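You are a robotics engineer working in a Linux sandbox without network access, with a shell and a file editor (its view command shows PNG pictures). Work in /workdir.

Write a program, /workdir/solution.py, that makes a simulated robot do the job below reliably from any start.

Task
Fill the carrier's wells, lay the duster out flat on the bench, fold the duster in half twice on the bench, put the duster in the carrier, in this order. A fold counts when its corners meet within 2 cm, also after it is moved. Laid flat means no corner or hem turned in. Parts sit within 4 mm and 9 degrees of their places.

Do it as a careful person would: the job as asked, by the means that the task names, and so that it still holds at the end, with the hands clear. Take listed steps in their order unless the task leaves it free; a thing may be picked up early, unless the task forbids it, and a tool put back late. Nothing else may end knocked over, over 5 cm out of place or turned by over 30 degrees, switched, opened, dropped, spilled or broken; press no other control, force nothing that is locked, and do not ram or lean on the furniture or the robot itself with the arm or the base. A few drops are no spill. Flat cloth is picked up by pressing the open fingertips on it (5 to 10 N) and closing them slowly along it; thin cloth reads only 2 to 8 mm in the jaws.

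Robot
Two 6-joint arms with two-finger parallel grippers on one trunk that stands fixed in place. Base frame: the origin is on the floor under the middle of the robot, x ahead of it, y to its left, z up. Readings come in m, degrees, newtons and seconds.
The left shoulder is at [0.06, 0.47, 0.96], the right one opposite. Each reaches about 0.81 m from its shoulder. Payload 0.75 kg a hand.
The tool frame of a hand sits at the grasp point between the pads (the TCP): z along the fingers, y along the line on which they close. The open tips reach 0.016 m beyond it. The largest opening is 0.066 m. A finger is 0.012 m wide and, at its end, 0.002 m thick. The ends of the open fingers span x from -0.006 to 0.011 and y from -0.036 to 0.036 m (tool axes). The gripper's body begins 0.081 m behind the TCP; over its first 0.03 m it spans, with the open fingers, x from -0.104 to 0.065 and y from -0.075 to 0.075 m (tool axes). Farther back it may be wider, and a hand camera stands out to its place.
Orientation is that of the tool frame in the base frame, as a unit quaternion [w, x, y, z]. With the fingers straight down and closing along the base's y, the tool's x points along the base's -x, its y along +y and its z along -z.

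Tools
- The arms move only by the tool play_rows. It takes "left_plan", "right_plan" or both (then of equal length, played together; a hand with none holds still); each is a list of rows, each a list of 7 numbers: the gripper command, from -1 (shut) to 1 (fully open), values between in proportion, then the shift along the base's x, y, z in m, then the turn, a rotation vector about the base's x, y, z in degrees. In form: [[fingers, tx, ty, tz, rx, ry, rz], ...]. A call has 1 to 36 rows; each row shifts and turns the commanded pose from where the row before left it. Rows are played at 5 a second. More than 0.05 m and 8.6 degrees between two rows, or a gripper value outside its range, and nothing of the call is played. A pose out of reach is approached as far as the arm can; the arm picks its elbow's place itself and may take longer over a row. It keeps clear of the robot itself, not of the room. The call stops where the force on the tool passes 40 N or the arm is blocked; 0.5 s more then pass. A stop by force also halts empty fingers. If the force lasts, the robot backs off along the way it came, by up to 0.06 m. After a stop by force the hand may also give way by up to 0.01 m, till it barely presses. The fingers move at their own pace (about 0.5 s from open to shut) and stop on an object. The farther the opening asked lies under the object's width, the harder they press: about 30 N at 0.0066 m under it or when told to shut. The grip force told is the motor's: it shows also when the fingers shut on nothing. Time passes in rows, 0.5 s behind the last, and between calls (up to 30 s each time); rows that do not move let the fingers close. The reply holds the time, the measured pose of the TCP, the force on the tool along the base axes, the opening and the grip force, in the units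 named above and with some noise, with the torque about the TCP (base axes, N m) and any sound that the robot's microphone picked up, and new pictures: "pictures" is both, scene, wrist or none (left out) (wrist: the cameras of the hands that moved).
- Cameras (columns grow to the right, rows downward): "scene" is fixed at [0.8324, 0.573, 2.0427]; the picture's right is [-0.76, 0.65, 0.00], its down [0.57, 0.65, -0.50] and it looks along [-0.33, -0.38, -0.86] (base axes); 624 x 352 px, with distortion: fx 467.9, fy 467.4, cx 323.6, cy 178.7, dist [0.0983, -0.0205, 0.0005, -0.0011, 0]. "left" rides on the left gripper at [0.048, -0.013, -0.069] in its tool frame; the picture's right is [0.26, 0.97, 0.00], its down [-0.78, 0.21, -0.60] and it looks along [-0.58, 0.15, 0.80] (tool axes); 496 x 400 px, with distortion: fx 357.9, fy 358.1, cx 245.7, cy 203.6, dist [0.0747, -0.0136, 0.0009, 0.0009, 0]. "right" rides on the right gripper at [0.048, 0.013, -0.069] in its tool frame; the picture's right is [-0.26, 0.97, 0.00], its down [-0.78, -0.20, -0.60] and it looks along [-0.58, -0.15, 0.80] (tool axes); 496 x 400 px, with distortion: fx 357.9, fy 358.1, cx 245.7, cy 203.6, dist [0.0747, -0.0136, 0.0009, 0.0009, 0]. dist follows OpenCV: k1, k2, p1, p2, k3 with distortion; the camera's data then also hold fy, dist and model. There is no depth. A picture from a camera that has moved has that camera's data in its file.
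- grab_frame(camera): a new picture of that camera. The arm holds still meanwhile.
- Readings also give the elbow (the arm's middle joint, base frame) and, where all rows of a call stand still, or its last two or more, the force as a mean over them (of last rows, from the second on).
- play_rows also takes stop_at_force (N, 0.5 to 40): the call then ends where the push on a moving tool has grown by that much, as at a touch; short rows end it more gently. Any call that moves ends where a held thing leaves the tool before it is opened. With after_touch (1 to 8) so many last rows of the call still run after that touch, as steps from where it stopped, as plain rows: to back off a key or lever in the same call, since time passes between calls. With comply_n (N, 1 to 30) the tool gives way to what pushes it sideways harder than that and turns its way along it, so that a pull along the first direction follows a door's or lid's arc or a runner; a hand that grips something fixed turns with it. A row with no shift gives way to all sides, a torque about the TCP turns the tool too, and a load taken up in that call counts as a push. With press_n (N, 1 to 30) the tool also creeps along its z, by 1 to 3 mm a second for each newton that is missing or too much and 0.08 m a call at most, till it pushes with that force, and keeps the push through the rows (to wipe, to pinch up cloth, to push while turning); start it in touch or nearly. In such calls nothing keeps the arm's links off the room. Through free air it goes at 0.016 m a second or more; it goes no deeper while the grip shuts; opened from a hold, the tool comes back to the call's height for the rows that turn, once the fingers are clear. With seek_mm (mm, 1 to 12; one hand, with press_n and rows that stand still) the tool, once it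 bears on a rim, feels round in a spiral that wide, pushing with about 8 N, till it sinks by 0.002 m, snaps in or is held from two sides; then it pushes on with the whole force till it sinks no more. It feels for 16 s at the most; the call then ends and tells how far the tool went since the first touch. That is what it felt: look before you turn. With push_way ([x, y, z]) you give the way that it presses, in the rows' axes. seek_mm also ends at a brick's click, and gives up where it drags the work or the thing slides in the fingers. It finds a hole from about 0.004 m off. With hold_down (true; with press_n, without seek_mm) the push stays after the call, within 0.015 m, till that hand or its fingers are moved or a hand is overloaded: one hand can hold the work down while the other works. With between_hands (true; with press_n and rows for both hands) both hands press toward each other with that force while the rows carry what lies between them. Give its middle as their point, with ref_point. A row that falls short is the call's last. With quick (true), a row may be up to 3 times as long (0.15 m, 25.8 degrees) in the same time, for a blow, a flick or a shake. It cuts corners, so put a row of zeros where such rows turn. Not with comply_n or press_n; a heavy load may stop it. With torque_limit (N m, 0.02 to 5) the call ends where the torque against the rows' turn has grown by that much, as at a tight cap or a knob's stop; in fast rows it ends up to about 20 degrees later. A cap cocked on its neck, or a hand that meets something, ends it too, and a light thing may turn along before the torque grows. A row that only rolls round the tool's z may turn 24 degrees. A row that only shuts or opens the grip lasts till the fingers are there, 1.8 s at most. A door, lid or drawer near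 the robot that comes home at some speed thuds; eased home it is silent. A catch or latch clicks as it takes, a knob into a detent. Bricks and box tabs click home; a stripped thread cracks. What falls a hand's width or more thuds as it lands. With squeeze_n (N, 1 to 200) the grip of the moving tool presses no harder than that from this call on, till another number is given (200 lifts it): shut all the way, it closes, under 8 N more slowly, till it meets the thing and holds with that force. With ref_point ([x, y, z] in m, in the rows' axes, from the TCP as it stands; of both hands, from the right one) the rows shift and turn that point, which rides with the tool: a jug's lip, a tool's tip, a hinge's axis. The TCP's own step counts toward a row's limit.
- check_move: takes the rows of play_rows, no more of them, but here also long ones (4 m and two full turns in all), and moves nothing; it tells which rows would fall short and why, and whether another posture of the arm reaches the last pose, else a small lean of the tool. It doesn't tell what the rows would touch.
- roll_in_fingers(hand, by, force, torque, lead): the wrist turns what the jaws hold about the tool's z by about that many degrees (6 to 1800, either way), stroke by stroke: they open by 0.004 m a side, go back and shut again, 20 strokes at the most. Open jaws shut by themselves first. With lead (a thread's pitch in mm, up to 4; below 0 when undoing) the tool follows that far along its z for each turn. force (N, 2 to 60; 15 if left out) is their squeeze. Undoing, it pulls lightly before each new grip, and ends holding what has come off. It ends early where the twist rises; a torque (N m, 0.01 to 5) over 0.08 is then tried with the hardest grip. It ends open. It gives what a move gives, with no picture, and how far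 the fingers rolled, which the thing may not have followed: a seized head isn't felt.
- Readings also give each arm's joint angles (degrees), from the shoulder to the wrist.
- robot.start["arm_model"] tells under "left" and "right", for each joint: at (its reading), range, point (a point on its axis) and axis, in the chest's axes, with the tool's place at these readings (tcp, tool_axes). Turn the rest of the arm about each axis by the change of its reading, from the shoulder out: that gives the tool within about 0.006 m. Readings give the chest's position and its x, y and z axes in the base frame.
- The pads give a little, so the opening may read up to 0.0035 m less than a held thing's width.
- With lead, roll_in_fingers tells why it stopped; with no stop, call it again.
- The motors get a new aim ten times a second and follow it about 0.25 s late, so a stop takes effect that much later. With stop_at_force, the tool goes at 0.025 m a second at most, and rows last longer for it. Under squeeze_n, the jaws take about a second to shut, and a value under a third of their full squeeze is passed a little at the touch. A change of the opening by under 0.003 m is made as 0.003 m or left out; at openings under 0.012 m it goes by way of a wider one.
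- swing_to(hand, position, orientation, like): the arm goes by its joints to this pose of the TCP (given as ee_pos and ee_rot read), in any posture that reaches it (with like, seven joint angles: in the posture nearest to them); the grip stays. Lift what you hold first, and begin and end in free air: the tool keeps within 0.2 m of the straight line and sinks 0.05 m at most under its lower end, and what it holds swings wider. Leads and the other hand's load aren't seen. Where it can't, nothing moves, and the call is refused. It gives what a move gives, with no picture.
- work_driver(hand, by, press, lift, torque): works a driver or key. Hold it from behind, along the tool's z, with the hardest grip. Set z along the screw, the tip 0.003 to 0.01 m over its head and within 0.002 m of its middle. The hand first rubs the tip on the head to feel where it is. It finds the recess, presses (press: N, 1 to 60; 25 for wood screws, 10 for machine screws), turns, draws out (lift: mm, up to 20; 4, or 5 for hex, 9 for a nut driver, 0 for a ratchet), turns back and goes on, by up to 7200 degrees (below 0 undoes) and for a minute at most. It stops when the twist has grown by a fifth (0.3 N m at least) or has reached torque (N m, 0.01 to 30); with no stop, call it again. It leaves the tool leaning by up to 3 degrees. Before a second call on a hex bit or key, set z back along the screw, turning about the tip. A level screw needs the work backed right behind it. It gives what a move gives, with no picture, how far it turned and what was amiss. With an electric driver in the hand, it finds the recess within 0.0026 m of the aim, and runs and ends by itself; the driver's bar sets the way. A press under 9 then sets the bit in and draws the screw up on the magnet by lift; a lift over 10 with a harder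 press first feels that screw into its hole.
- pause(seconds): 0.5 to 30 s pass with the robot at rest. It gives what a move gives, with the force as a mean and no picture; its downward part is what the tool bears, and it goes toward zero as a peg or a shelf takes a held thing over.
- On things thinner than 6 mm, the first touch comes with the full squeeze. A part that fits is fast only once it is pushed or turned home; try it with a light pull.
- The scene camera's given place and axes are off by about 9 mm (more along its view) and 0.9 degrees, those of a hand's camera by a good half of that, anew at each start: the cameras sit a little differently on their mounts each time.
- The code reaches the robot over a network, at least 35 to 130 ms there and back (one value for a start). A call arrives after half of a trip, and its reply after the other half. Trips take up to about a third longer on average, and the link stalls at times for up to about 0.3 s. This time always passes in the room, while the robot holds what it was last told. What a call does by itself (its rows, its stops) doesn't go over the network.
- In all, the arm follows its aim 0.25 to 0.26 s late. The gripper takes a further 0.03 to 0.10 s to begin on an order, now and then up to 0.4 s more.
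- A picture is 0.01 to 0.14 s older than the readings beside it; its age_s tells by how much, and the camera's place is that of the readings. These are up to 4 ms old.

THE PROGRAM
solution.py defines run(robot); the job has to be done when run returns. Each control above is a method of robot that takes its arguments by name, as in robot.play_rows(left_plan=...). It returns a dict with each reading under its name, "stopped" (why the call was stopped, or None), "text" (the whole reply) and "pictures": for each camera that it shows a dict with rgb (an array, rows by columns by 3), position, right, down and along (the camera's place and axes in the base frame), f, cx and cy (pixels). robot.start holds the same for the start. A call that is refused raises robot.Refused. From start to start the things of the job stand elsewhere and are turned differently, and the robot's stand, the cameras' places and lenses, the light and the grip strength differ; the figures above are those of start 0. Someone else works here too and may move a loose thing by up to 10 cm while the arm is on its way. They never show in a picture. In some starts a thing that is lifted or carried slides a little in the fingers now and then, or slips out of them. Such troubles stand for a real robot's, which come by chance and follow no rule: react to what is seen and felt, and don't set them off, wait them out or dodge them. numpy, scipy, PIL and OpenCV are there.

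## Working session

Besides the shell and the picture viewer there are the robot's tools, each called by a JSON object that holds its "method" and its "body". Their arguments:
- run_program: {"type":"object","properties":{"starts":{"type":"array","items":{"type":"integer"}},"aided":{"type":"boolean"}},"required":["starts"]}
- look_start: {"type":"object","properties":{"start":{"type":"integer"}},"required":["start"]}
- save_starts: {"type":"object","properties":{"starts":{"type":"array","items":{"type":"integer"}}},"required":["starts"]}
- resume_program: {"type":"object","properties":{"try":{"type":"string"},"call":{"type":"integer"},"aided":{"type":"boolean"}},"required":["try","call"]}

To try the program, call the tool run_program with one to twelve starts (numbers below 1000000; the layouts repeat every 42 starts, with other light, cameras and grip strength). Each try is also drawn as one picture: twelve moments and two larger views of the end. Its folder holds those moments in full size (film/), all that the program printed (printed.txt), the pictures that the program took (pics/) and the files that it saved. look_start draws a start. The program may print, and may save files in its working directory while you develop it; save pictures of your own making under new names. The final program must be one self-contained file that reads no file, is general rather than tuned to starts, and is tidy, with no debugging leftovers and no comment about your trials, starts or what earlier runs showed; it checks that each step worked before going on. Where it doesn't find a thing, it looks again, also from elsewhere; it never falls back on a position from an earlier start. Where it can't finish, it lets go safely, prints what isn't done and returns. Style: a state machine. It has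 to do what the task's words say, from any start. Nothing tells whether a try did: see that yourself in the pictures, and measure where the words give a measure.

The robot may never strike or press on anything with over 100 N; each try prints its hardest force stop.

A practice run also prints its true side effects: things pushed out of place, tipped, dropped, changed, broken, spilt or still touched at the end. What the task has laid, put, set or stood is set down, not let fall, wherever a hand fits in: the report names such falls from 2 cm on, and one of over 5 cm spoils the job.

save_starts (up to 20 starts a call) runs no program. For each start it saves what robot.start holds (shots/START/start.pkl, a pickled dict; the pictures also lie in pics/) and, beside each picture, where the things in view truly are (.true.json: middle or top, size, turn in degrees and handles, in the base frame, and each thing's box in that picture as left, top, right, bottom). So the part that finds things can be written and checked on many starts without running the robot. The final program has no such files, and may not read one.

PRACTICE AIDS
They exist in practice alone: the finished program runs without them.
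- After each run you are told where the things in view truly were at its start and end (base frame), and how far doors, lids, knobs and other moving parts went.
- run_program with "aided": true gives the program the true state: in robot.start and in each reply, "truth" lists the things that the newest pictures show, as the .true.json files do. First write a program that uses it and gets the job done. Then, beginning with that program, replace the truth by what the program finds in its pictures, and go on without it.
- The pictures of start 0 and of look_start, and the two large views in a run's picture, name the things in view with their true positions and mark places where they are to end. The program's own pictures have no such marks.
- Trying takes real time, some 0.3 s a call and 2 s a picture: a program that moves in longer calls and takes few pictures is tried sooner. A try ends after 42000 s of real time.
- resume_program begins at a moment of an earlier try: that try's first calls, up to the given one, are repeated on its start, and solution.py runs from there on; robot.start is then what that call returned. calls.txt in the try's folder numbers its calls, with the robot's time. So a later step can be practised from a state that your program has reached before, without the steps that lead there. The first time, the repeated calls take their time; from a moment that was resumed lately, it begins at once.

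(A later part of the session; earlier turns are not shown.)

```bash
cd /workdir/dev; cat g_job.py; cat devjob.py
```

```text
from e_cloth import *


# ---------------------------------------------------------------- the state machine

class Job:
    """Each state is a method that does one step, checks it and returns the next state."""

    patience = 6000     # seconds

    def __init__(self, robot):
        self.rig = Rig(robot)
        self.calibration = Calibration(self.rig)
        self.parts = make_parts()
        self.waiting = list(self.parts)
        self.held = self.goals = None       # the carried part in the tool frame, and where it may go
        self.outline = self.expected = None     # the duster as last seen, and where to look for it next
        self.folds = None       # as last seen, since it lay flat; None: it has to be laid out
        self.layings = 0        # moves to lay it out; each leaves its corners a little rounder
        self.hands = ClothHands(self.rig)
        self.opener = Opener(self.hands)
        self.setbacks = collections.Counter()       # of each state, in a row
        self.calibrated = self.parts_seen = self.stowed = self.stuck = False

    @property
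    def carrier(self):
        return self.calibration.carrier

    def run(self, state):
        while state is not None:
            try:
                done, state = state, state()
                self.setbacks[done] = 0
            except (Setback, self.rig.robot.Refused) as setback:
                print(f"{state.__name__}: {setback}")
                self.setbacks[state] += 1
                self.stuck = self.stuck or self.setbacks[state] > 7
                state = {self.recover: self.open_hands, self.open_hands: None, self.finish: None}.get(state, self.recover)
            if state == self.resume and (self.stuck or self.rig.reply["time"] > self.patience):
                state = self.finish
        self.report()

    def resume(self):
        """With empty hands: on to the first step that is not done."""
        if not self.calibrated:
            return self.get_ready
        if self.waiting:
            return self.take_part if self.parts_seen else self.find_parts
        return self.inspect_duster

    def recover(self):
        """After a setback: set down what is held."""
        self.parts_seen = False
        if self.hands.holds:
            self.hands.put_down()
        else:
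            let_go(self.rig)
        return self.open_hands

    def open_hands(self):
        rig = self.rig
        for arm in rig.arms:
            if arm.width < GAPE - 0.01:
                rig.set_grip(arm, GAPE)
            if self.waiting:
                rise(rig, arm)
            else:
                rig.move({arm: clear_of_bench(arm)}, speed=0.1)
        self.hands.holds.clear()
        return self.resume

    def finish(self):
        park(self.rig, *self.rig.arms)

    def report(self):
        undone = [f"the {part.name} is not in its well" for part in self.waiting]
        if self.folds != 2:
            undone.append("the duster is not laid flat and folded twice" if self.folds is None else "the duster is not folded twice")
        if not self.stowed:
            undone.append("the duster is not in the carrier")
        print("Not done: " + "; ".join(undone) + "." if undone else "Done.")

    def get_ready(self):
        rig = self.rig
        park(rig, rig.left, rig.right)
        guess = guess_carrier(rig)
        for arm, angles in ((rig.right, RIGHT_ANGLES), (rig.left, LEFT_ANGLES)):
            calibrate_fingers(rig, self.calibration, arm)
            calibrate_arm(rig, self.calibration, arm, guess, angles)
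            park(rig, arm)
        self.calibrated = True
        return self.resume

    # -------- the wells

    def solids(self, part, margin=0.0):
        return carrier_solids(self.carrier) + [solid(other, margin if other in self.waiting else margin / 2)
                                               for other in self.parts if other is not part and other.frame is not None]

    def find_parts(self):
        """Look over the bench round the carrier until every loose part has been seen."""
        scores = dict.fromkeys(self.waiting, SURE)
        spots = [part.middle for part in self.waiting[:1] if part.frame is not None] + list(apply(self.carrier, [
            (0.2, 0.11, 0.03), (0.2, 0.0, 0.03), (0.2, -0.11, 0.03), (0.04, 0.07, 0), (0.02, -0.11, 0), (0.2, 0.22, 0),
            (0.3, 0.1, 0), (0.3, -0.1, 0), (0.2, -0.24, 0), (0.0, -0.25, 0), (-0.06, 0.07, 0), (0.02, 0.26, 0)]))
        for number, spot in enumerate(spots):
            view, maps = look_down(self.rig, self.rig.right, spot, 0.34, -0.7 * self.rig.right.toward(spot))
            for part in self.waiting:
                if scores[part] < 0.68:
                    scores[part] = part.find(view, maps, scores[part], part.handled or number > 2)
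            if min(scores.values()) > (0.55 if number < 5 else SURE):
                break
        for part in self.waiting:
            if scores[part] == SURE:
                part.frame = None
        self.waiting.sort(key=lambda part: part.frame is None)
        self.parts_seen = True
        return self.take_part

    def take_part(self):
        rig, arm, part = self.rig, self.rig.right, self.waiting[0]
        if part.frame is None:
            raise Setback(f"the {part.name} is not found")
        view, maps = look_down(rig, arm, part.middle, 0.21, -0.5 * arm.toward(part.middle))
        score = part.find(view, maps, SURE)
        if score == SURE:
            raise Setback(f"the {part.name} is no longer where it was seen")
        well, part.handled = well_frame(self.carrier, part.name), True
        if length(apply(part.frame, UP * part.height) - apply(well, UP * part.height)) < 0.008:
            return self.check_part
        print(part.name, 'score %.2f' % score, part.frame[:3, 3], part.frame[:3, 2], part.fallen)  # DEV
        hold, self.goals = plan_move(arm, part, self.carrier, self.solids(part, 0.003))
        if hold is None:
            self.waiting.append(self.waiting.pop(0))
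            raise Setback(f"there is no room to take the {part.name}")
        grasp(rig, arm, part, hold)
        self.held = in_fingers(rig, arm, part, inverse(hold))
        return self.place_part

    def place_part(self):
        """Stand the part in its well or, where the grip does not allow that, in the compartment to take it anew."""
        rig, arm, part = self.rig, self.rig.right, self.waiting[0]
        aside = apply(self.carrier, COMPARTMENT)
        for goals in (self.goals, standing_aside(self.carrier, True), [part.frame]):
            _, goal = cheapest(arm, part, goals, inverse(self.held), SPARE / 2, self.solids(part))
            if goal is not None:
                way_ = plan_carry(arm, part, self.held, goal @ inverse(self.held), self.solids(part, 0.012), aside)
                for leg in (way_[0], way_[1:], shifted(goal @ inverse(self.held), UP * 0.038)):
                    rig.move({arm: leg}, speed=0.1)
                    still_held(arm, part)
                self.held = in_fingers(rig, arm, part, self.held)
                if set_down(rig, arm, part, self.held, goal):
                    part.frame, part.fallen = goal, bool(goal[2, 2] < 0.5)
                    return self.check_part if length(gap(goal, well_frame(self.carrier, part.name))[3:]) < 0.005 else self.resume
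        raise Setback(f"the {part.name} cannot be set down")

    def check_part(self):
        part = self.waiting[0]
        spot = 0.6 * part.middle + 0.4 * apply(self.carrier, WELLS_MIDDLE)
        for yaw in (0, 30):
            view, maps = look_down(self.rig, self.rig.right, spot, 0.26, yaw - 0.7 * self.rig.right.toward(spot))
            follow_carrier(self.calibration, view)
            if seated(part, view, maps, well_frame(self.carrier, part.name)):
                self.waiting.pop(0)
                return self.resume
        raise Setback(f"the {part.name} is not seen in its well")

    # -------- the duster

    def inspect_duster(self):
        """See how the duster lies, and go on with the step that it is ready for."""
        self.hands.carrier, self.hands.solids = self.carrier, self.solids(None)
        self.outline = find_duster(self.rig, self.carrier, self.expected)
        allowance = 0.004 if self.folds in (0, 1) else min(0.0008 * self.layings, 0.007) * (self.folds is None)
        self.expected, folds = self.outline.middle, self.outline.folds(allowance)
        draw(self.rig, self.outline, str(folds))  # DEV
        if self.folds is not None:
            self.opener.begin(folded=self.outline.area < 0.4 * SIDE ** 2)
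        self.folds = folds if not folds or self.folds is not None and folds <= self.folds + 1 else None
        self.stowed = abs(apply(inverse(self.carrier), self.outline.rim) - COMPARTMENT)[:, :2].max() < 0.115
        closeups(self, folds); checkpoint(self)  # DEV
        if self.stowed and self.folds == 2:
            return self.check_wells
        step = {None: self.open_duster, 0: self.fold_first, 1: self.fold_second, 2: self.stow_duster}[self.folds]
        if step != self.open_duster and self.setbacks[step] > 3:
            self.setbacks[step], self.folds = 0, None
            self.opener.begin(folded=True)
            return self.open_duster
        return step

    def open_duster(self):
        self.layings += 1
        self.opener.step(self.outline)
        self.expected = apply(lane(self.carrier, 0.275, -0.01), (0.15, 0.15, 0))
        return self.resume

    def fold_first(self):
        tips, corners = self.outline.tips(), self.outline.corners()
        self.hands.take_hem(*(min(tips, key=lambda tip: length(tip.point - corner)) for corner in corners[[0, 3]]))
        self.hands.fold_square()
        self.expected = at_height((self.rig.left.tip + self.rig.right.tip) / 2, BENCH) + (SIDE / 4, 0, 0)
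        return self.resume

    def fold_second(self):
        corners = self.outline.corners()
        if not self.hands.strip_at_hand(corners):
            self.hands.shift_strip(corners)
        else:
            self.hands.fold_strip(corners)
            self.expected = (self.expected + corners[2:].mean(0)) / 2
        return self.resume

    def stow_duster(self):
        corners, place, behind = self.outline.corners(), self.hands.loading_place(), self.carrier[:3, 1]
        middle = apply(self.carrier, COMPARTMENT)
        if length(self.outline.middle - middle) < 0.1:
            self.hands.shift_packet(self.rig.right, corners + UP * FLOOR, middle - SIDE / 4 * behind)
        elif not self.hands.crease_at_hand(corners):
            self.hands.shift_packet(self.rig.left, corners, place)
            self.expected = place + SIDE / 4 * behind
        else:
            self.hands.stow_packet(corners)
            self.expected = middle
        return self.resume

    def check_wells(self):
        """At the end: see that every part still stands in its well."""
        arm, spot, missed = self.rig.right, apply(self.carrier, WELLS_MIDDLE), self.parts
        for yaw in (0, 30, -30):
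            view, maps = look_down(self.rig, arm, spot, 0.28, yaw - 0.7 * arm.toward(spot))
            follow_carrier(self.calibration, view)
            missed = [part for part in missed if not seated(part, view, maps, well_frame(self.carrier, part.name))]
            if not missed:
                return self.finish
        self.waiting = missed
        raise Setback(f"the {missed[0].name} is no longer seen in its well")


def run(robot):
    job = Job(robot)
    job.run(job.resume)
from devutil import *
from g_job import *
hook_outline(Outline)
START=os.getcwd().split('start')[-1]
def resumed(name,robot):
    job=Job.__new__(Job); got=load(name,robot)
    if isinstance(got[1],dict): job.rig=got[0]; job.__dict__.update(got[1])
    else:
        job.rig,job.calibration=got[:2]; job.parts=make_parts(); job.waiting=[]
        for p in job.parts: p.frame=well_frame(job.carrier,p.name); p.fallen=False; p.handled=True
    for k,v in DEFAULTS().items(): job.__dict__.setdefault(k,v)
    job.setbacks=collections.Counter(); numbered(job.rig.robot); renew(job); return job
def DEFAULTS(): return dict(layings=0,holds={},folds=None,outline=None,expected=None,marks=[],held=None,goals=None,calibrated=True,parts_seen=False,stowed=False,stuck=False)
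def keep(job,name): save(name+'_'+START,job.rig,{k:v for k,v in job.__dict__.items() if k not in('rig','setbacks')})
Arm.balance=np.ones(3,np.float32)
def shot(rig,arm,name): cv2.imwrite('g%s.png'%name,np.uint8(np.clip(rig.look(arm).rgb[...,::-1],0,255)))
def tilt(T,axis,deg): return holding(turn(axis*np.radians(deg))@T[:3,:3],apply(T,TIP))
def variant():
    k=int(open('/workdir/ck/variant').read()); open('/workdir/ck/variant','w').write(str(k+1)); return k
def tcorners(rig):
    return np.array(truth_of(rig.robot.grab_frame(camera='scene'))['duster']['own_corners'])

def checkpoint(job):
    rig=job.rig; rob=rig.robot; rep=rig.reply; rig.robot=None; rig.reply={k:v for k,v in rep.items() if k!='pictures'}
    d={k:v for k,v in job.__dict__.items() if k not in('rig','setbacks')}; job.calibration.sightings=[]
    os.makedirs('ck',exist_ok=True); pickle.dump((rig,d),__import__('gzip').open('ck/%d.pkl.gz'%rob.n,'wb',1)); rig.robot=rob; rig.reply=rep
    print('STATE folds',job.folds,'t=%.0f'%rep['time'])
builtins.checkpoint=checkpoint
def again(run,call,robot):
    """the job as it was after an inspection; returns it and its next state"""
    job=Job.__new__(Job); job.rig,d=pickle.load(__import__('gzip').open('/workdir/runs/%s/ck/%d.pkl.gz'%(run,call))); job.__dict__.update(d)
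    for k,v in DEFAULTS().items(): job.__dict__.setdefault(k,v)
    job.rig.robot=Proxy(robot,call); job.setbacks=collections.Counter(); numbered(job.rig.robot); renew(job)
    return job,{None:job.open_duster,0:job.fold_first,1:job.fold_second,2:job.stow_duster}[job.folds]

def watch_pinches(job):
    """a picture after every closing"""
    real=job.rig.robot._r
    class W:
        def __getattr__(s,n): return getattr(real,n)
        def play_rows(s,**k):
            side='left' if 'left_plan' in k else 'right'; closing='press_n' in k and k[side+'_plan'][-1][0]<-0.99
            r=real.play_rows(**k,**({'pictures':'wrist'} if closing else {}))
            if closing: cv2.imwrite('g%03dshut_%.0f.png'%(job.rig.robot.n,r[side+'_gripper_width']*1e4),np.uint8(r['pictures'][side]['rgb'][70:370,100:400,::-1]))
            return r
    job.rig.robot._r=W()

def trace_legs(job,split=True):
    import e_cloth
    real=e_cloth.carry
    def carry(rig,goals,speed=0.2):
        n=len(next(iter(goals.values())))
        for g in ([{a:t[i:i+1] for a,t in goals.items()} for i in range(n)] if split else [goals]):
            real(rig,g,speed); c=tcorners(rig)
            print('LEG',*[((a.tip-UP*BENCH)*1e3).round().astype(int) for a in goals],'|',*((c-UP*BENCH)*1e3).round().astype(int))
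    e_cloth.carry=carry

def guarded(f):
    def run(robot):
        quiet()
        try: f(robot)
        except Exception:
            import traceback; print('CRASH',' | '.join(l.strip() for l in traceback.format_exc().split('\n')[-9:] if '^^' not in l and l.strip())[-420:],file=sys.__stdout__)
    return run

def closeups(job,folds):
    o=job.outline; rig=job.rig
    if not 0.024<o.area<0.036 or o.depth(o.corners()).min()<-0.02: return
    q=o.corners(); arm=rig.left if o.middle[1]>-0.08 else rig.right; p=q[3]+0.03*unit(q[1]-q[3]); stack(rig,'seen')
    T=[t for t in (arm.aiming(hand(yaw,lean),p,0.19,(0.0,-0.25)) for yaw in (-40,-20,0) for lean in (-10,0,10)) if arm.reaches(t) and t[0,3]>0.24]
    if T: rig.move({arm:T[0]},speed=0.25); snap(rig,arm,'c')
builtins.closeups=closeups

def renew(job):
    if not hasattr(job,'hands'): job.hands=ClothHands(job.rig); job.opener=Opener(job.hands)
    job.hands.carrier,job.hands.solids=job.carrier,job.solids(None); job.opener.__dict__.setdefault('swings',0); job.patience=job.rig.reply['time']+500
```

```bash
cd /workdir/dev; head -c 29900 a_core.py
```

```text
import collections
import itertools

import cv2
import numpy as np
from scipy import ndimage
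from scipy.optimize import least_squares
from scipy.spatial.transform import Rotation

BENCH = 0.740       # height of the bench's top
UP = np.array([0.0, 0.0, 1.0])
OPENING = 0.066     # of the fully open fingers
TIP = np.array([0.003, 0.0, 0.016])     # middle of the fingertips, in the tool frame


class Setback(Exception):
    """A step did not work out."""


# ---------------------------------------------------------------- geometry

def turn(vector):
    """Rotation matrix of a rotation vector (radians)."""
    return cv2.Rodrigues(np.asarray(vector, float))[0]


def turn_of(matrix):
    """Rotation vector (radians) of a rotation matrix."""
    return Rotation.from_matrix(matrix).as_rotvec()


def spin(degrees):
    return turn(UP * np.radians(degrees))


def pose(rotation=None, position=(0, 0, 0)):
    frame = np.eye(4)
    if rotation is not None:
        frame[:3, :3] = rotation
    frame[:3, 3] = position
    return frame


def shifted(frame, shift):
    return pose(frame[:3, :3], frame[:3, 3] + shift)


def nudged(frame, step):
    """The frame turned about its own origin by step[:3] and shifted by step[3:]."""
    return pose(turn(step[:3]) @ frame[:3, :3], frame[:3, 3] + step[3:])


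def gap(frame, goal):
    """The step with which nudged() takes frame to goal."""
    return np.r_[turn_of(goal[:3, :3] @ frame[:3, :3].T), goal[:3, 3] - frame[:3, 3]]


def apply(frame, points):
    return np.asarray(points, float) @ frame[:3, :3].T + frame[:3, 3]


def inverse(frame):
    return pose(frame[:3, :3].T, -frame[:3, :3].T @ frame[:3, 3])


def length(vector):
    return np.linalg.norm(vector, axis=-1)


def unit(vector):
    return vector / np.maximum(length(vector), 1e-12)[..., None]


def bearing(vector):
    return np.degrees(np.arctan2(vector[1], vector[0]))


def way(degrees):
    return spin(degrees)[:, 0]


def wrap(degrees, period=360):
    return (degrees + period / 2) % period - period / 2


def at_height(point, height):
    return np.array([point[0], point[1], height])


def hand(yaw, lean=0.0, toward=None):
    """Fingers down with the camera looking along yaw; then the tips lean toward a bearing."""
    axis = np.cross(way(yaw if toward is None else toward), UP)
    return turn(axis * np.radians(lean)) @ spin(yaw) @ np.diag([-1.0, 1.0, -1.0])


def holding(rotation, point, local=TIP):
    """The tool pose that brings a point of the tool to a point in the room."""
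    return pose(rotation, np.asarray(point, float) - rotation @ local)


def between(first, last, count):
    step = gap(first, last)
    return [nudged(first, step * (i + 1) / count) for i in range(count)]


def soften(errors, scale):
    """Errors whose squares make a robust cost."""
    return np.sign(errors) * np.sqrt(np.log1p((errors / scale) ** 2)) * scale


# ---------------------------------------------------------------- pictures

class View:
    """A picture with its lens and the place it was taken from."""

    def __init__(self, picture):
        self.rgb = np.asarray(picture["rgb"], np.float32)
        u, _, vt = np.linalg.svd(np.array([picture[k] for k in ("right", "down", "along")], float).T)
        self.told = self.pose = pose(u @ vt, picture["position"])
        self.focal = np.array([picture["f"], picture.get("fy", picture["f"])], float)
        self.centre = np.array([picture["cx"], picture["cy"]], float)
        self.dist = np.array(picture.get("dist", np.zeros(5)), float)
        self.size = np.array(self.rgb.shape[1::-1])
        self.clear = np.ones(self.rgb.shape[:2], bool)      # not hidden by the fingers
        self.joints = self.tool = None

    @property
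    def eye(self):
        return self.pose[:3, 3]

    def pixels(self, points, camera=None):
        local = apply(inverse(self.pose if camera is None else camera), points)
        x, y = np.moveaxis(local[..., :2] / np.maximum(local[..., 2:], 1e-3), -1, 0)
        k1, k2, p1, p2, k3 = self.dist
        r2 = np.minimum(x * x + y * y, 2.0)
        k = 1 + r2 * (k1 + r2 * (k2 + r2 * k3))
        bent = [x * k + 2 * p1 * x * y + p2 * (r2 + 2 * x * x), y * k + p1 * (r2 + 2 * y * y) + 2 * p2 * x * y]
        return np.clip(np.stack(bent, -1) * self.focal + self.centre, -1e4, 1e4)

    def rays(self, pixels):
        """Directions of pixels in the camera's frame."""
        lens = np.array([[self.focal[0], 0, self.centre[0]], [0, self.focal[1], self.centre[1]], [0, 0, 1]])
        flat = cv2.undistortPoints(np.asarray(pixels, float).reshape(-1, 1, 2), lens, self.dist).reshape(-1, 2)
        return np.c_[flat, np.ones(len(flat))]

    def on_level(self, pixels, height):
        rays = self.rays(pixels) @ self.pose[:3, :3].T
        return self.eye + rays * ((height - self.eye[2]) / np.minimum(rays[:, 2], -1e-3))[:, None]

    def sees(self, pixels):
        inside = ((pixels >= 2) & (pixels <= self.size - 3)).all(-1)
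        index = np.clip(np.rint(pixels), 0, self.size - 1).astype(int)
        return inside & self.clear[index[..., 1], index[..., 0]]


def sample(image, pixels):
    return ndimage.map_coordinates(image, [pixels[..., 1], pixels[..., 0]], order=1, mode="nearest")


def blur(image, sigma):
    return cv2.GaussianBlur(image, (0, 0), sigma)


def peaks(scores):
    """Place (fractional index) and height of each row's highest score."""
    rows, best = np.arange(len(scores)), scores[:, 1:-1].argmax(1) + 1
    a, b, c = scores[rows, best - 1], scores[rows, best], scores[rows, best + 1]
    return best + np.clip(0.5 * (a - c) / np.minimum(a - 2 * b + c, -1e-6), -1, 1), b


class Grid:
    """A level raster over the bench; rows run along x, columns along y."""

    def __init__(self, low, high, step):
        self.low, self.step = np.array(low[:2], float), step
        self.shape = tuple(np.ceil((np.array(high[:2]) - self.low) / step).astype(int))

    def points(self, height):
        cells = np.moveaxis(np.indices(self.shape), 0, -1)
        return np.concatenate([self.place(cells), np.full(self.shape + (1,), height)], -1)

    def place(self, cells):
        return self.low + np.asarray(cells) * self.step

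    def cells(self, points):
        return (np.asarray(points)[..., :2] - self.low) / self.step

    def unwarp(self, view, image, height):
        """The image as seen from straight above, and where the view covers it."""
        pixels = view.pixels(self.points(height)).astype(np.float32)
        flat = cv2.remap(image, pixels[..., 0], pixels[..., 1], cv2.INTER_LINEAR, borderMode=cv2.BORDER_REPLICATE)
        return flat, view.sees(pixels)


# ---------------------------------------------------------------- the fingers in a hand's picture

def finger_corners(width):
    """Near and far corner of each fingertip, in the tool frame."""
    return np.array([[x, side * width / 2, 0.016] for side in (1, -1) for x in (0.0089, -0.0016)])


def finger_edges(width):
    """For each finger its near side, its end and its far side, as (from, to) in the tool frame."""
    corners, edges = finger_corners(width).reshape(2, 2, 3), []
    for side, (near, far) in zip((1, -1), corners):
        edges += [(near, near + 0.024 * np.array([0.222, 0.37 * side, -1])), (near, far),
                  (far, far + 0.03 * np.array([-0.313, 0.075 * side, -1]))]
    return np.array(edges)


def hide_fingers(view, width):
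    hidden = np.zeros(view.clear.shape, np.uint8)
    camera = inverse(view.tool) @ view.pose
    for near, _, far in finger_edges(width).reshape(2, 3, 2, 3):
        tips, sides = view.pixels(np.array([near, far]), camera).transpose(1, 0, 2)
        ends = tips + 900 * unit(sides - tips)
        outline = np.array([ends[0], tips[0], tips[1], ends[1]]).astype(np.int32)
        cv2.fillPoly(hidden, [outline], 1)
    view.clear = cv2.dilate(hidden, np.ones((7, 7), np.uint8)) == 0


def find_fingertips(view, mount, width):
    """Rays to the four corners of the fingertips, or None where the background hides them."""
    light = blur(view.rgb.mean(2), 0.8)
    edges = finger_edges(width)
    points = edges[:, :1] + np.linspace(0.12, 0.88, 12)[None, :, None] * (edges[:, 1:] - edges[:, :1])

    def outline(step):
        pixels = view.pixels(points, nudged(mount, step))
        normals = unit(pixels[:, -1] - pixels[:, 0])[:, ::-1] * [1, -1]
        inside = pixels.reshape(2, -1, 2).mean(1).repeat(3, 0)
        normals *= np.sign(((pixels.mean(1) - inside) * normals).sum(1))[:, None]
        return pixels.reshape(-1, 2), normals.repeat(12, 0)

    step = np.zeros(6)
    for span in (45, 25, 12, 6, 4):
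        pixels, normals = outline(step)
        offsets = np.arange(-span - 1, span + 1.01, 0.5)
        values = sample(light, pixels[:, None] + offsets[None, :, None] * normals[:, None])
        index, rise = peaks(values[:, 4:] - values[:, :-4])
        found, good = pixels + (index * 0.5 - span)[:, None] * normals, rise > 12

        def misfit(trial):
            guess, across = outline(trial)
            errors = ((guess - found) * across).sum(1) * good
            return np.r_[soften(errors, span / 5) / 0.5, trial[:3] / 0.015, trial[3:] / 0.006]
        step = least_squares(misfit, step, method="lm").x
    lines = []
    for edge, usable in zip(found.reshape(6, 12, 2), good.reshape(6, 12)):
        if usable.sum() < 8:
            return None
        rays = view.rays(edge[usable])
        dx, dy, x, y = cv2.fitLine(np.float32(rays[:, :2] * 400), cv2.DIST_HUBER, 0.3, 1e-3, 1e-3).ravel()
        lines.append(np.array([-dy, dx, (dy * x - dx * y) / 400]))
        if np.median(abs(rays @ lines[-1])) > 0.001:
            return None
    rays = np.array([np.cross(lines[i], lines[i + 1]) for i in (0, 1, 3, 4)])
    rays /= rays[:, 2:]
    fitted = apply(inverse(nudged(mount, step)), finger_corners(width))
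    return rays if abs(fitted / fitted[:, 2:] - rays).max() < 0.007 else None


# ---------------------------------------------------------------- the carrier

DECK = 0.025        # height of the wells' deck over the bench
FLOOR = 0.004       # of the wells' and the compartment's floor
WELLS = {           # in the carrier's frame: middle, half sizes of the painted ring, weights of its colour
    "screen spray": ((0.073, -0.079), (0.0211, 0), (0.2, 0.2, 0.2)),
    "contact cleaner": ((0.073, -0.1414), (0.0238, 0), (1, -0.5, -0.5)),
    "dusting brush": ((0.004, -0.079), (0.0172, 0), (1, 0, -1)),
    "heat paste": ((0.004, -0.1414), (0.0273, 0), (-1, 0, 1)),
    "solder dispenser": ((-0.065, -0.079), (0.0148, 0), (-0.6, 1, -0.4)),
    "fuse pack": ((-0.065, -0.1414), (0.0136, 0.0234), (0.5, 0, -0.5)),
}
WELLS_MIDDLE = np.array([0.004, -0.110, DECK])
COMPARTMENT = np.array([0.0, 0.065, FLOOR])


def carrier_at(x, y, yaw):
    return pose(turn(UP * yaw), (x, y, BENCH))


def well_ring(name):
    """Points along a well's ring and their outward normals, in the carrier's frame."""
    middle, (a, b), _ = WELLS[name]
    if b:
        long, short = np.linspace(-0.8, 0.8, 12), np.linspace(-0.7, 0.7, 8)
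        points = np.r_[np.c_[np.full(12, a), long * b], np.c_[short * a, np.full(8, b)]]
        normals = np.r_[np.tile([1.0, 0], (12, 1)), np.tile([0, 1.0], (8, 1))]
        points, normals = np.r_[points, -points], np.r_[normals, -normals]
    else:
        angles = np.arange(40) * np.pi / 20
        normals = np.c_[np.cos(angles), np.sin(angles)]
        points = a * normals
    return np.c_[points + middle, np.full(40, DECK)], np.c_[normals, np.zeros(40)]


def ring_colour(view, name):
    return view.rgb @ np.float32(WELLS[name][2])


def search_carrier(view, low, high, yaws):
    """The carrier's frame, as it seems in this view, where the pattern of the rings fits best."""
    grid = Grid(low, high, 0.002)
    ridges = {}
    for name in WELLS:
        flat, seen = grid.unwarp(view, ring_colour(view, name), BENCH + DECK)
        ridge = blur(flat, 0.8) - blur(flat, 2.0)
        ridges[name] = np.clip(ridge, -2.5, 2.5) * seen
    best, found = -np.inf, None
    for scale in (0.9, 0.95, 1.0, 1.05, 1.1):
        def response(name, yaw):
            kernel = np.zeros((37, 37), np.float32)
            ring = (well_ring(name)[0] - [*WELLS[name][0], DECK]) @ spin(yaw).T * scale / grid.step
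            np.add.at(kernel, tuple(np.rint(ring[:, :2] + 18).astype(int).T), 1 / len(ring))
            return cv2.filter2D(ridges[name], -1, kernel, borderType=cv2.BORDER_CONSTANT)
        discs = {name: cv2.dilate(response(name, 0), np.ones((3, 3))) for name in WELLS if not WELLS[name][1][1]}
        for yaw in yaws:
            total = 0
            for name, (middle, _, _) in WELLS.items():
                scores = discs[name] if name in discs else cv2.dilate(response(name, yaw), np.ones((3, 3)))
                offset = spin(yaw)[:2, :2] @ (middle - WELLS_MIDDLE[:2]) * scale / grid.step
                total = total + cv2.warpAffine(scores, np.float32([[1, 0, -offset[1]], [0, 1, -offset[0]]]),
                                               scores.shape[::-1])
            total = blur(total, 1.0)
            if total.max() > best:
                best, found = total.max(), (scale, yaw, np.unravel_index(total.argmax(), total.shape))
    scale, yaw, cell = found
    middle = view.eye + (at_height(grid.place(cell), BENCH + DECK) - view.eye) / scale
    return holding(spin(yaw), middle, WELLS_MIDDLE), best


def fit_rings(view, carrier, spans=(0.008, 0.004, 0.002, 0.0015), trust=(0.1, 0.05)):
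    """The camera's pose in the carrier's frame, its weight matrix and how many ring points agree."""
    prior = camera = inverse(carrier) @ view.pose
    colours = {name: blur(ring_colour(view, name), 0.8) for name in WELLS}
    fine, side = 0.00025, 12
    for span in spans:
        marks, normals, rays = [], [], []
        offsets = np.arange(-span - side * fine, span + (side + 0.5) * fine, fine)
        for name in WELLS:
            points, outward = well_ring(name)
            pixels = view.pixels(points[:, None] + offsets[None, :, None] * outward[:, None], camera)
            values = ndimage.uniform_filter1d(sample(colours[name], pixels), 5, axis=1)
            middle, inner, outer = values[:, side:-side], values[:, :-2 * side], values[:, 2 * side:]
            index, _ = peaks(ndimage.gaussian_filter1d(middle - (inner + outer) / 2, 2, axis=1))
            height = (middle - np.maximum(inner, outer))[np.arange(40), np.rint(index).astype(int)]
            good = view.sees(pixels).all(1) & (height > max(4, 0.35 * np.percentile(height, 80)))
            if good.any():
                marks.append(points[good])
                normals.append(outward[good])
                rays.append(view.rays(view.pixels(points + (index * fine - span)[:, None] * outward, camera)[good]))
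        if sum(map(len, marks)) < 30:
            return None, None, 0
        marks, normals, rays = np.vstack(marks), np.vstack(normals), np.vstack(rays)

        def errors(step):
            trial = nudged(camera, step)
            sight = rays @ trial[:3, :3].T
            run = (DECK - trial[2, 3]) / sight[:, 2]
            return ((trial[:3, 3] + sight * run[:, None] - marks) * normals).sum(1) / run * view.focal[0]

        def misfit(step):
            return np.r_[soften(errors(step), span * 300) / 0.25, gap(prior, nudged(camera, step)) / np.repeat(trust, 3)]
        fit = least_squares(misfit, np.zeros(6), method="lm")
        agreeing = int((abs(errors(fit.x)) < 0.7).sum())
        camera = nudged(camera, fit.x)
    spread = np.linalg.inv(fit.jac.T @ fit.jac) + np.diag(np.repeat([0.002, 0.0005], 3) ** 2)
    return camera, np.linalg.cholesky(np.linalg.inv(spread)).T, agreeing


# ---------------------------------------------------------------- the arms

def order(width):
    """The gripper command for an opening."""
    return np.clip(2 * np.asarray(width) / OPENING - 1, -1, 1)


class Arm:
    """One arm: its kinematics, the errors of its readings and the slack in its joints."""

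    JOINTS = [0, 1, 3, 4, 5, 6]
    # Unknowns: joint offsets, base shift, camera mount (turn, shift), joint gains.
    USUAL = np.r_[np.radians([0, -1.25, 0.55, 0, 0, 0]), 0, 0, -0.006, [0] * 6, 0.002, -0.006, -0.011, 0.003, -0.011, -0.004]
    SPREAD = np.r_[np.radians([0.8, 0.5, 0.6, 3, 3, 3]), 0.01, 0.005, 0.003, [0.008] * 3, [0.005] * 3, [0.004] * 6]
    TYPICAL = np.radians([0, 10, 95, 0, 70, 0])

    def __init__(self, side, start):
        self.side = side
        model = start["arm_model"][side]
        chest = pose(np.array(start["chest axes"], float).T, start["chest position"])
        self.zero = np.radians(model["at"])[self.JOINTS]
        self.limits = np.radians(model["range"])[self.JOINTS]
        self.axes = unit(np.array(model["axis"])[self.JOINTS] @ chest[:3, :3].T)
        self.pivots = apply(chest, np.array(model["point"])[self.JOINTS])
        u, _, vt = np.linalg.svd(np.array(model["tool_axes"]).T)
        self.rest = chest @ pose(u @ vt, model["tcp"])
        self.shoulder = self.pivots[1]
        self.span = length(self.pivots[2] - self.pivots[1]) + length(self.pivots[4] - self.pivots[2])
        self.wrist = apply(inverse(self.rest), self.pivots[4])
        self.errors = self.USUAL
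        self.slack = np.zeros(6)
        self.grip = 1.0
        self.balance = np.ones(3, np.float32)       # of its camera's colours
        self.read(start)
        self.mount = inverse(self.chain(self.joints)[0]) @ View(start["pictures"][side]).told

    def read(self, reply):
        w, x, y, z = reply[self.side + "_ee_rot"]
        told = pose(Rotation.from_quat([x, y, z, w]).as_matrix(), reply[self.side + "_ee_pos"])
        self.joints = self.solve(told, np.radians(reply[self.side + "_joint angles"])[self.JOINTS])
        self.width = reply[self.side + "_gripper_width"]
        self.force = np.array(reply.get(self.side + "_mean force", reply[self.side + "_ft_force"]))

    def chain(self, joints):
        """The tool's pose at these joint angles, and its Jacobian."""
        frame, axes, pivots = np.eye(4), np.empty((6, 3)), np.empty((6, 3))
        for i in range(6):
            axes[i], pivots[i] = frame[:3, :3] @ self.axes[i], apply(frame, self.pivots[i])
            rotation = turn(self.axes[i] * (joints[i] - self.zero[i]))
            frame = frame @ pose(rotation, self.pivots[i] - rotation @ self.pivots[i])
        tool = frame @ self.rest
        return tool, np.c_[axes, np.cross(axes, tool[:3, 3] - pivots)].T

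    def solve(self, tool, joints):
        for _ in range(25):
            frame, jacobian = self.chain(joints)
            miss = gap(frame, tool)
            if abs(miss).max() < 1e-5:
                break
            step = np.linalg.solve(jacobian.T @ jacobian + 1e-5 * np.eye(6), jacobian.T @ miss)
            joints = joints + step * min(1.0, 0.4 / abs(step).max())
        return joints

    def true_joints(self, joints, errors):
        return joints + errors[:6] + errors[15:] * (joints - self.TYPICAL)

    def tool_at(self, joints, errors=None):
        """Where the tool truly is when the joints read so."""
        errors = self.errors if errors is None else errors
        return shifted(self.chain(self.true_joints(joints, errors))[0], errors[6:9])

    def joints_for(self, tool, near):
        offsets, gains = self.errors[:6], self.errors[15:]
        joints = self.solve(shifted(tool, -self.errors[6:9]), self.true_joints(near, self.errors))
        return (joints - offsets + gains * self.TYPICAL) / (1 + gains)

    @property
    def tool(self):
        return self.tool_at(self.joints)

    @property
    def tip(self):
        return apply(self.tool, TIP)

    def camera_at(self, view, errors=None):
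        errors = self.errors if errors is None else errors
        mount = inverse(self.chain(view.joints)[0]) @ view.told
        return self.tool_at(view.joints, errors) @ nudged(mount, errors[9:15])

    def toward(self, point):
        return bearing(np.asarray(point)[:2] - self.shoulder[:2])

    @property
    def twist(self):
        """How far the forearm may roll; less on the arm that works among the upright parts."""
        return np.radians(90 if self.side == "right" else 115)

    def stretch(self, tool):
        """How much of its length the arm needs for this pose."""
        return length(apply(tool, self.wrist) - self.errors[6:9] - self.shoulder) / self.span

    def allows(self, joints):
        """Within the joints' ranges, and with the wrist well away from lying straight."""
        margin = np.radians(5)
        return bool((joints > self.limits[:, 0] + margin).all() and (joints < self.limits[:, 1] - margin).all()
                    and abs(joints[3]) < self.twist and joints[4] > np.radians(12))

    def posture(self, tool):
        """The joint readings for a pose, or None if it is out of reach."""
        if not 0.33 < self.stretch(tool) < 0.975:
            return None
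        heading = self.toward(apply(tool, self.wrist)) * self.axes[0][2]
        roll = wrap(self.toward(tool[:3, 3]) - bearing(tool[:3, 1]) + 90) * self.axes[0][2]
        joints = self.joints_for(tool, self.TYPICAL + np.radians([heading, 0, 0, 0, 0, roll]))
        return joints if abs(gap(self.tool_at(joints), tool)).max() < 1e-3 and self.allows(joints) else None

    def reaches(self, tool):
        return self.posture(tool) is not None

    def route(self, first, goal):
        """Poses along the way to a goal: a straight line if the joints can follow it, else by the joints."""
        last = self.posture(goal)
        line, joints = between(self.tool_at(first), goal, 12), [first]
        for tool in line:
            joints.append(self.joints_for(tool, joints[-1]))
        straight = (all(map(self.allows, joints[2:])) and max(map(self.stretch, line)) < 0.985
                    and abs(np.diff(joints, axis=0)).max() < 0.5)
        if last is None or straight and abs(joints[-1] - last).max() < 0.01:
            return np.array(joints)
        return np.linspace(first, last, 13)

    def aiming(self, rotation, point, distance, spot=(0.0, -0.1)):
        """The tool pose that shows a point, at this distance, between the fingers."""
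        mount = nudged(self.mount, self.errors[9:15])
        return holding(rotation, point, apply(mount, distance * unit(np.array([*spot, 1.0]))))

    def friction(self):
        """By how much each joint trails its command; the shoulder's share grows with the reach."""
        reach = length(self.tip[:2] - self.shoulder[:2])
        return np.radians([0.18, 0.25 + 1.15 * reach, 0.4, 0.2, 0.25, 0.2])

    def rows(self, tools, grips, quick=False):
        """Rows that take the tool through these true poses, allowing for the joints' friction."""
        joints, slack, friction = self.joints, self.slack, self.friction()
        command, rows = self.chain(joints + slack)[0], []
        for tool, grip in zip(tools, grips):
            if tool is not None:
                goal = self.joints_for(tool, joints)
                urge = np.clip((goal - joints) / np.radians(0.08), -1, 1)
                slack = slack + abs(urge) ** 2 * (np.sign(urge) * friction - slack)
                joints = goal
            step = gap(command, self.chain(joints + slack)[0])
            step /= max(1.0, max(length(step[:3]) / np.radians(8.5), length(step[3:]) / 0.049) / (3 if quick else 1))
            command = nudged(command, step)
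            rows.append([float(v) for v in (grip, *step[3:], *np.degrees(step[:3]))])
        return rows, (self.joints, joints + slack, slack)

    def catch_up(self, before, aim, slack):
        """After a move: a joint that was dragged along trails by its friction, the others by what is left."""
        friction = self.friction()
        dragged = (self.joints - before) * np.sign(slack) > np.radians(0.15)
        self.slack = np.clip(np.where(dragged, slack, aim - self.joints), -friction, friction)


class Rig:
    """Both arms and the cameras, in true coordinates."""

    def __init__(self, robot):
        self.robot = robot
        self.left, self.right = Arm("left", robot.start), Arm("right", robot.start)
        self.arms = [self.left, self.right]
        self.reply = robot.start

    def other(self, arm):
        return self.left if arm is self.right else self.right

    def take(self, reply):
        self.reply = reply
        if "left the tool" in (reply["stopped"] or ""):
            self.reply = dict(reply, stopped="slipped")
            reply = self.robot.pause(seconds=1.5)       # the empty fingers shut meanwhile
        for arm in self.arms:
            arm.read(reply)

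    def play(self, paths, grips=None, **options):
        """Play poses (None: stand still) row by row. Returns why it was stopped, or None."""
        count = max(map(len, paths.values()))
        for first in range(0, count, 36):
            plans, aims = {}, {}
            for arm, path in paths.items():
                tools = (list(path) + [None] * count)[:count][first:first + 36]
                orders = np.broadcast_to((grips or {}).get(arm, arm.grip), count)[first:first + 36]
                plans[arm.side + "_plan"], aims[arm] = arm.rows(tools, orders, "quick" in options)
                arm.grip = float(orders[-1])
            self.take(self.robot.play_rows(**plans, **options))
            for arm, aim in aims.items():
                arm.catch_up(*aim)
                if "measured one" in (self.reply["stopped"] or "") or self.reply["stopped"] == "slipped":
                    arm.slack = np.zeros(6)
            if self.reply["stopped"] or "out of reach" in self.reply["text"]:
                return self.reply["stopped"] or "out of reach"
        return None

    def move(self, goals, speed=0.15, **options):
        """Take each arm along straight lines through its poses, all in step."""
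        goals = {arm: way_ if isinstance(way_, list) else [way_] for arm, way_ in goals.items()}
        paths, joints = {arm: [] for arm in goals}, {arm: arm.joints for arm in goals}
        for leg in zip(*goals.values()):
            routes = {arm: arm.route(joints[arm], goal) for arm, goal in zip(goals, leg)}
            count = 1
            for arm, route in routes.items():
                tools = [arm.tool_at(j) for j in route]
                steps = np.array([gap(a, b) for a, b in zip(tools, tools[1:])])
                need = np.maximum(length(steps[:, 3:]) / min(speed / 5, 0.042), length(steps[:, :3]) / np.radians(7))
                count = max(count, int(np.ceil(need.max() * len(need))))
            for arm, route in routes.items():
                shares = np.arange(1, count + 1) / count * (len(route) - 1)
                along = np.array([np.interp(shares, np.arange(len(route)), column) for column in route.T]).T
                paths[arm] += [arm.tool_at(j) for j in along]
                joints[arm] = route[-1]
        return self.play(paths, **options)

    def settle(self, goals, within=0.001, tries=5):
        """Correct what friction and sag have left."""
        for _ in range(tries):
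            misses = [gap(arm.tool, goal) for arm, goal in goals.items()]
            if all(length(m[3:]) < within and length(m[:3]) < within * 8 for m in misses):
                return
            if self.play({arm: [goal, None] for arm, goal in goals.items()}):
                return

    def set_grip(self, arm, width, **options):
        self.play({arm: [None] * 3}, {arm: order(width)}, **options)

    def look(self, arm):
        reply = self.robot.play_rows(**{arm.side + "_plan": [[arm.grip, 0, 0, 0, 0, 0, 0]]}, pictures="wrist")
        self.take(reply)
        view = View(reply["pictures"][arm.side])
        view.rgb, view.joints, view.tool = view.rgb * arm.balance, arm.joints, arm.tool
        view.pose = arm.camera_at(view)
        hide_fingers(view, arm.width)
        return view

    def look_scene(self):
        return View(self.robot.grab_frame(camera="scene")["pictures"]["scene"])


class Calibration:
    """Finds the errors of the arms' readings, and the carrier, from views of its rings."""

    def __init__(self, rig):
        self.rig = rig
        self.sightings, self.fingertips = [], {}
        self.place = None       # x, y and yaw of the carrier

    @property
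    def carrier(self):
        return carrier_at(*self.place)

    def add_fingertips(self, arm, view):
        rays = find_fingertips(view, arm.mount, arm.width)
        if rays is not None:
            self.fingertips[arm] = (rays, arm.width)
            self.solve()
        return rays is not None

    def add_rings(self, arm, view, low, high, yaws):
        seeming, _ = search_carrier(view, low, high, yaws)
        camera, weight, agreeing = fit_rings(view, seeming)
        if agreeing < 100 or length(turn_of((view.pose @ inverse(camera))[:3, :3])[:2]) > np.radians(12):
            return False
        if self.place is None:
            seeming = view.pose @ inverse(camera)
            self.place = np.array([*seeming[:2, 3], np.radians(bearing(seeming[:3, 0]))])
        self.sightings.append((arm, view, camera, weight))
        deck = view.pixels(WELLS_MIDDLE + [(x, y, 0) for x in np.linspace(-0.1, 0.1, 20) for y in np.linspace(-0.06, 0.06, 12)], camera)
        grey = np.float32([np.median(sample(blur(view.rgb[..., k], 1.5), deck[view.sees(deck)])) for k in range(3)])
        arm.balance = arm.balance * (grey.mean() / grey) ** 0.5
        self.solve()
        return True

    def solve(self):
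        arms, count = self.rig.arms, len(Arm.SPREAD)
        before = np.zeros(3) if self.place is None else self.place

        def misfit(unknowns):
            errors = dict(zip(arms, unknowns[3:].reshape(2, count)))
            into = inverse(carrier_at(*unknowns[:3]))
            terms = [unknowns[:3] - before] + [(errors[arm] - Arm.USUAL) / Arm.SPREAD for arm in arms]
            for arm, view, camera, weight in self.sightings:
                terms.append(s
```

```bash
cd /workdir/dev; tail -c +29901 a_core.py; cat t45.py; echo ------; cat t46.py; echo -----; cat devutil.py; cat sol_whole.py; cat s.sh
```

```text
often(weight @ gap(camera, into @ arm.camera_at(view, errors[arm])), 4))
            for arm, (rays, width) in self.fingertips.items():
                corners = apply(inverse(nudged(arm.mount, errors[arm][9:15])), finger_corners(width))
                terms.append(((corners / corners[:, 2:] - rays)[:, :2] / 0.002).ravel())
            return np.concatenate(terms)
        fit = least_squares(misfit, np.r_[before, arms[0].errors, arms[1].errors], method="lm", xtol=1e-4, ftol=1e-4)
        for arm, errors in zip(arms, fit.x[3:].reshape(2, count)):
            arm.errors = errors
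        if self.place is not None:
            self.place = fit.x[:3]
from replay import *
lay=pickle.load(open('/workdir/ck/layouts.pkl','rb'))
_,_,rig,more=pickle.load(open('/workdir/ck/filled_34.pkl','rb'))
h=ClothHands(rig); L,R=rig.arms
for k in (0,8,21,32,20,23,12,15,13,3,10,34):
    c=lay[k]; h.carrier,h.solids=c,carrier_solids(c); p=h.loading_place(); Y=c[:3,1]; out=[]
    for d in (-0.011,0,0.011):
        T=[over_hem(R,p+d*Y,Y,h.solids,s) for s in CREASE]; out.append(sum(t is not None for t in T))
    b=bearing(Y)+6; pin=easiest(L,[holding(hand(y,45,y-90),p+0.102*Y) for y in b-np.arange(82,50,-5)]); out.append(int(bearing(-pin[:3,0])-b)); F=lane(c,0.29,0.03); q=apply(F,[(0,0.025,0),(SIDE/2,0.025,0),(SIDE/2,SIDE+0.025,0),(0,SIDE+0.025,0)])
    print(k,p[:2],out,[int(L.reaches(shifted(pin,s))) for s in (0*UP,0.08*UP,0.12*(UP+Y))],F[:2,3],[int(h.strip_at_hand(q+d*way(a))) for d,a in ((0,0),(0.012,0),(0.012,90),(0.012,180),(0.012,270))])
------
from replay import *
_,_,rig,more=pickle.load(open('/workdir/ck/filled_34.pkl','rb')); L,R=rig.arms; print(np.degrees(L.limits).round().T); ok=L.allows; L.allows=lambda j:True
for p in ((0.39,0.15),(0.37,0.04),(0.42,0.04)):
  for b in (84,90,96):
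    print(p,b,*[np.degrees(L.posture(holding(tilted(hand(b-a),-way(b),45),(*p,BENCH)))).round().astype(int)[3:] for a in (70,80,90,100)])
-----
import sys, pickle, time, os, copy
from a_core import *
np.set_printoptions(precision=4,suppress=True,linewidth=200)
def quiet():
    sys.stdout=open('log.txt','w',buffering=1)
def truth_of(reply):
    return {t['name']:t for t in reply.get('truth',[])}
def pack(view):
    v=copy.copy(view); v.rgb=view.rgb.astype(np.uint8); return v
def unpack(v):
    v.rgb=v.rgb.astype(np.float32); return v
class Proxy:
    """counts calls; logs them"""
    def __init__(self,robot,n=0):
        self._r=robot; self.n=n; self.start=robot.start; self.Refused=robot.Refused; self.last=None; self.verbose=False
    def __getattr__(self,name):
        if name.startswith('_'): raise AttributeError(name)
        f=getattr(self._r,name)
        def g(**k):
            self.n+=1
            r=f(**k); self.last=r
            if self.verbose or r.get('stopped'): print('   STOP',str(r.get('stopped'))[11:90])
            if 'out of reach' in r.get('text',''): print('   #%d'%self.n,[l for l in r['text'].split('\n') if 'out of reach' in l])
            return r
        return g
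def save(name,rig,*more):
    rob=rig.robot; rig.robot=None; rep=rig.reply; rig.reply={k:v for k,v in rep.items() if k!='pictures'}
    os.makedirs('/workdir/ck',exist_ok=True)
    pickle.dump((rob.n,os.path.basename(os.getcwd()),rig,more),open('/workdir/ck/%s.pkl'%name,'wb'))
    rig.robot=rob; rig.reply=rep
    print('CHECKPOINT',name,'try',os.path.basename(os.getcwd()),'call',rob.n,file=sys.__stdout__); print('CHECKPOINT',name,rob.n)
def load(name,robot):
    n,_,rig,more=pickle.load(open('/workdir/ck/%s.pkl'%name,'rb'))
    rig.robot=Proxy(robot,n)
    return (rig,)+more
def duster(rig,say=''):
    r=rig.robot.grab_frame(camera='scene'); d=truth_of(r).get('duster')
    if d: print(say,'#%d'%rig.robot.n,'open',d['lies_open'],'top',d['top_z'],'own',d['own_corners'],{k:v for k,v in d.items() if k not in('name','centre','corners','top_z','own_corners','lies_open','box')})
    return d

_look=Rig.look
def look(self,arm):
    v=_look(self,arm); os.makedirs('views',exist_ok=True); w=copy.copy(v); w.rgb=cv2.imencode('.png',np.uint8(np.clip(v.rgb,0,255)))[1]; w.clear=np.packbits(v.clear)
    w.width=arm.width; w.truth=truth_of(self.reply)
    pickle.dump(w,open('views/%03d_%s.pkl'%(self.robot.n,arm.side[0]),'wb')); return v
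Rig.look=look
def getview(f):
    v=pickle.load(open(f,'rb')); v.rgb=cv2.imdecode(v.rgb,1).astype(np.float32); v.clear=np.unpackbits(v.clear).reshape(v.rgb.shape[:2])>0; return v
import builtins
_print=builtins.print
def numbered(proxy):
    builtins.print=lambda *a,**k:_print('%3d'%proxy.n,*a,**k)

def note(rig,say,arm,goal=None):
    T=arm.tool
    print('  ',say,arm.side[0],'t=%.0f'%rig.reply['time'],'tip',arm.tip.round(3),'lean %.0f'%np.degrees(np.arccos(-T[2,2])),'str %.2f'%arm.stretch(T),'F',arm.force,'w %.1f'%(arm.width*1e3),'' if goal is None else 'miss %s'%(gap(T,goal)[3:]*1e3).round(),(rig.reply['stopped'] or '')[:60])
def true_duster(rig):
    d=truth_of(rig.reply).get('duster')
    return (np.array(d['own_corners']),d) if d else (None,None)
def draw(rig,o,name,marks=(),size=None):
    big=o.grid.shape[0]>300; size=size or (480 if big else 300)
    im=np.ascontiguousarray(o.rgb[...,::-1]); lo=np.zeros(2)
    if big and o.area>0:
        m=o.grid.cells(o.middle).astype(int); h=int(0.24/o.grid.step); lo=np.maximum(m-h,0); im=im[lo[0]:lo[0]+2*h,lo[1]:lo[1]+2*h]
    k=size/im.shape[0]; im=cv2.resize(im,None,fx=k,fy=k,interpolation=cv2.INTER_CUBIC)
    im=np.ascontiguousarray(im[::-1,::-1]); H=np.array(im.shape[:2])
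    P=lambda p:tuple(int(v) for v in (H-(o.grid.cells(p)-lo+0.5)*k)[::-1])
    for t in o.tips(): cv2.line(im,P(t.point),P(t.point+t.inward*0.012),(255,0,0),1); cv2.putText(im,'%d/%.0f'%(t.angle,min(o.roughness(t),99)),P(t.point-t.inward*0.012),0,0.4,(255,0,0),1)
    c,d=true_duster(rig)
    if c is not None:
        for i,q in enumerate(c): cv2.circle(im,P(q),3,(0,0,255),1); cv2.putText(im,str(i),P(q-0.004),0,0.4,(0,0,255),1)
        if big: print('   TRUE open',d['lies_open'],'top',d['top_z'],'pairs(01 12 23 30 02 13)',np.round([length(c[i]-c[j])*1e3 for i,j in ((0,1),(1,2),(2,3),(3,0),(0,2),(1,3))]),'z',((c[:,2]-BENCH)*1e3).round())
    for q in marks: cv2.drawMarker(im,P(q),(0,160,0),0,8)

    cv2.imwrite('%s_%04d_%s.png'%('top' if big else 'near',rig.robot.n,name),im)
    if big:
        os.makedirs('outl',exist_ok=True); pickle.dump((o.grid.low,o.grid.step,np.float16(o.colour),np.float16(o.creases),np.packbits(o.known),c,d),__import__('gzip').open('outl/%04d_%s.pkl.gz'%(rig.robot.n,name),'wb',1))
builtins.note=note; builtins.draw=draw
def hook_outline(Outline):
    _add=Outline.add
    def add(self,view):
        f,seen=self.grid.unwarp(view,view.rgb,self.height)
        if not hasattr(self,'rgb'): self.rgb=np.zeros(self.grid.shape+(3,),np.uint8)
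        m=seen&~self.known; self.rgb[m]=np.clip(f[m],0,255)
        return _add(self,view)
    Outline.add=add

def stack(rig,say):
    d=truth_of(rig.robot.grab_frame(camera='scene')).get('duster')
    if d:
        c=np.array(d['own_corners']); low=np.argsort(c[:,2])
        print('STACK',say,'max %.0f'%(length(c[:,None]-c).max()*1e3),'xy %.0f'%(length((c[:,None]-c)[...,:2]).max()*1e3),((c[3]-UP*BENCH)*1e3).round().astype(int),'rel',*((c[:3]-c[3])*1e3).round().astype(int))
builtins.stack=stack

def snap(rig,arm,name): cv2.imwrite('g%04d%s.png'%(rig.robot.n,name),np.uint8(np.clip(rig.look(arm).rgb[...,::-1],0,255)))
builtins.snap=snap
import sys; sys.path.insert(0,'/workdir/dev')
from devjob import *
@guarded
def run(robot):
    job=Job(Proxy(robot)); numbered(job.rig.robot); job.patience=1100
    job.run(job.resume)
P=${P:-'STACK|STOP|#|TRUE|: [a-z]|one:|Done|CHOICE|CORNER|GATHER|STATE|LAY|SWING|PINCH'} W=${W:-125} N=${N:-60} /workdir/dev/shown.sh ${1:-1} ${2:-5} ${3:-0.6} 'top_*.png' 'g*c.png' | sed 's/pairs(01 12 23 30 02 13)//; s/  */ /g; s/ tip .* lean/ lean/; s/ str .*w / w /; s/\. / /g; s/\.]/]/g'
```

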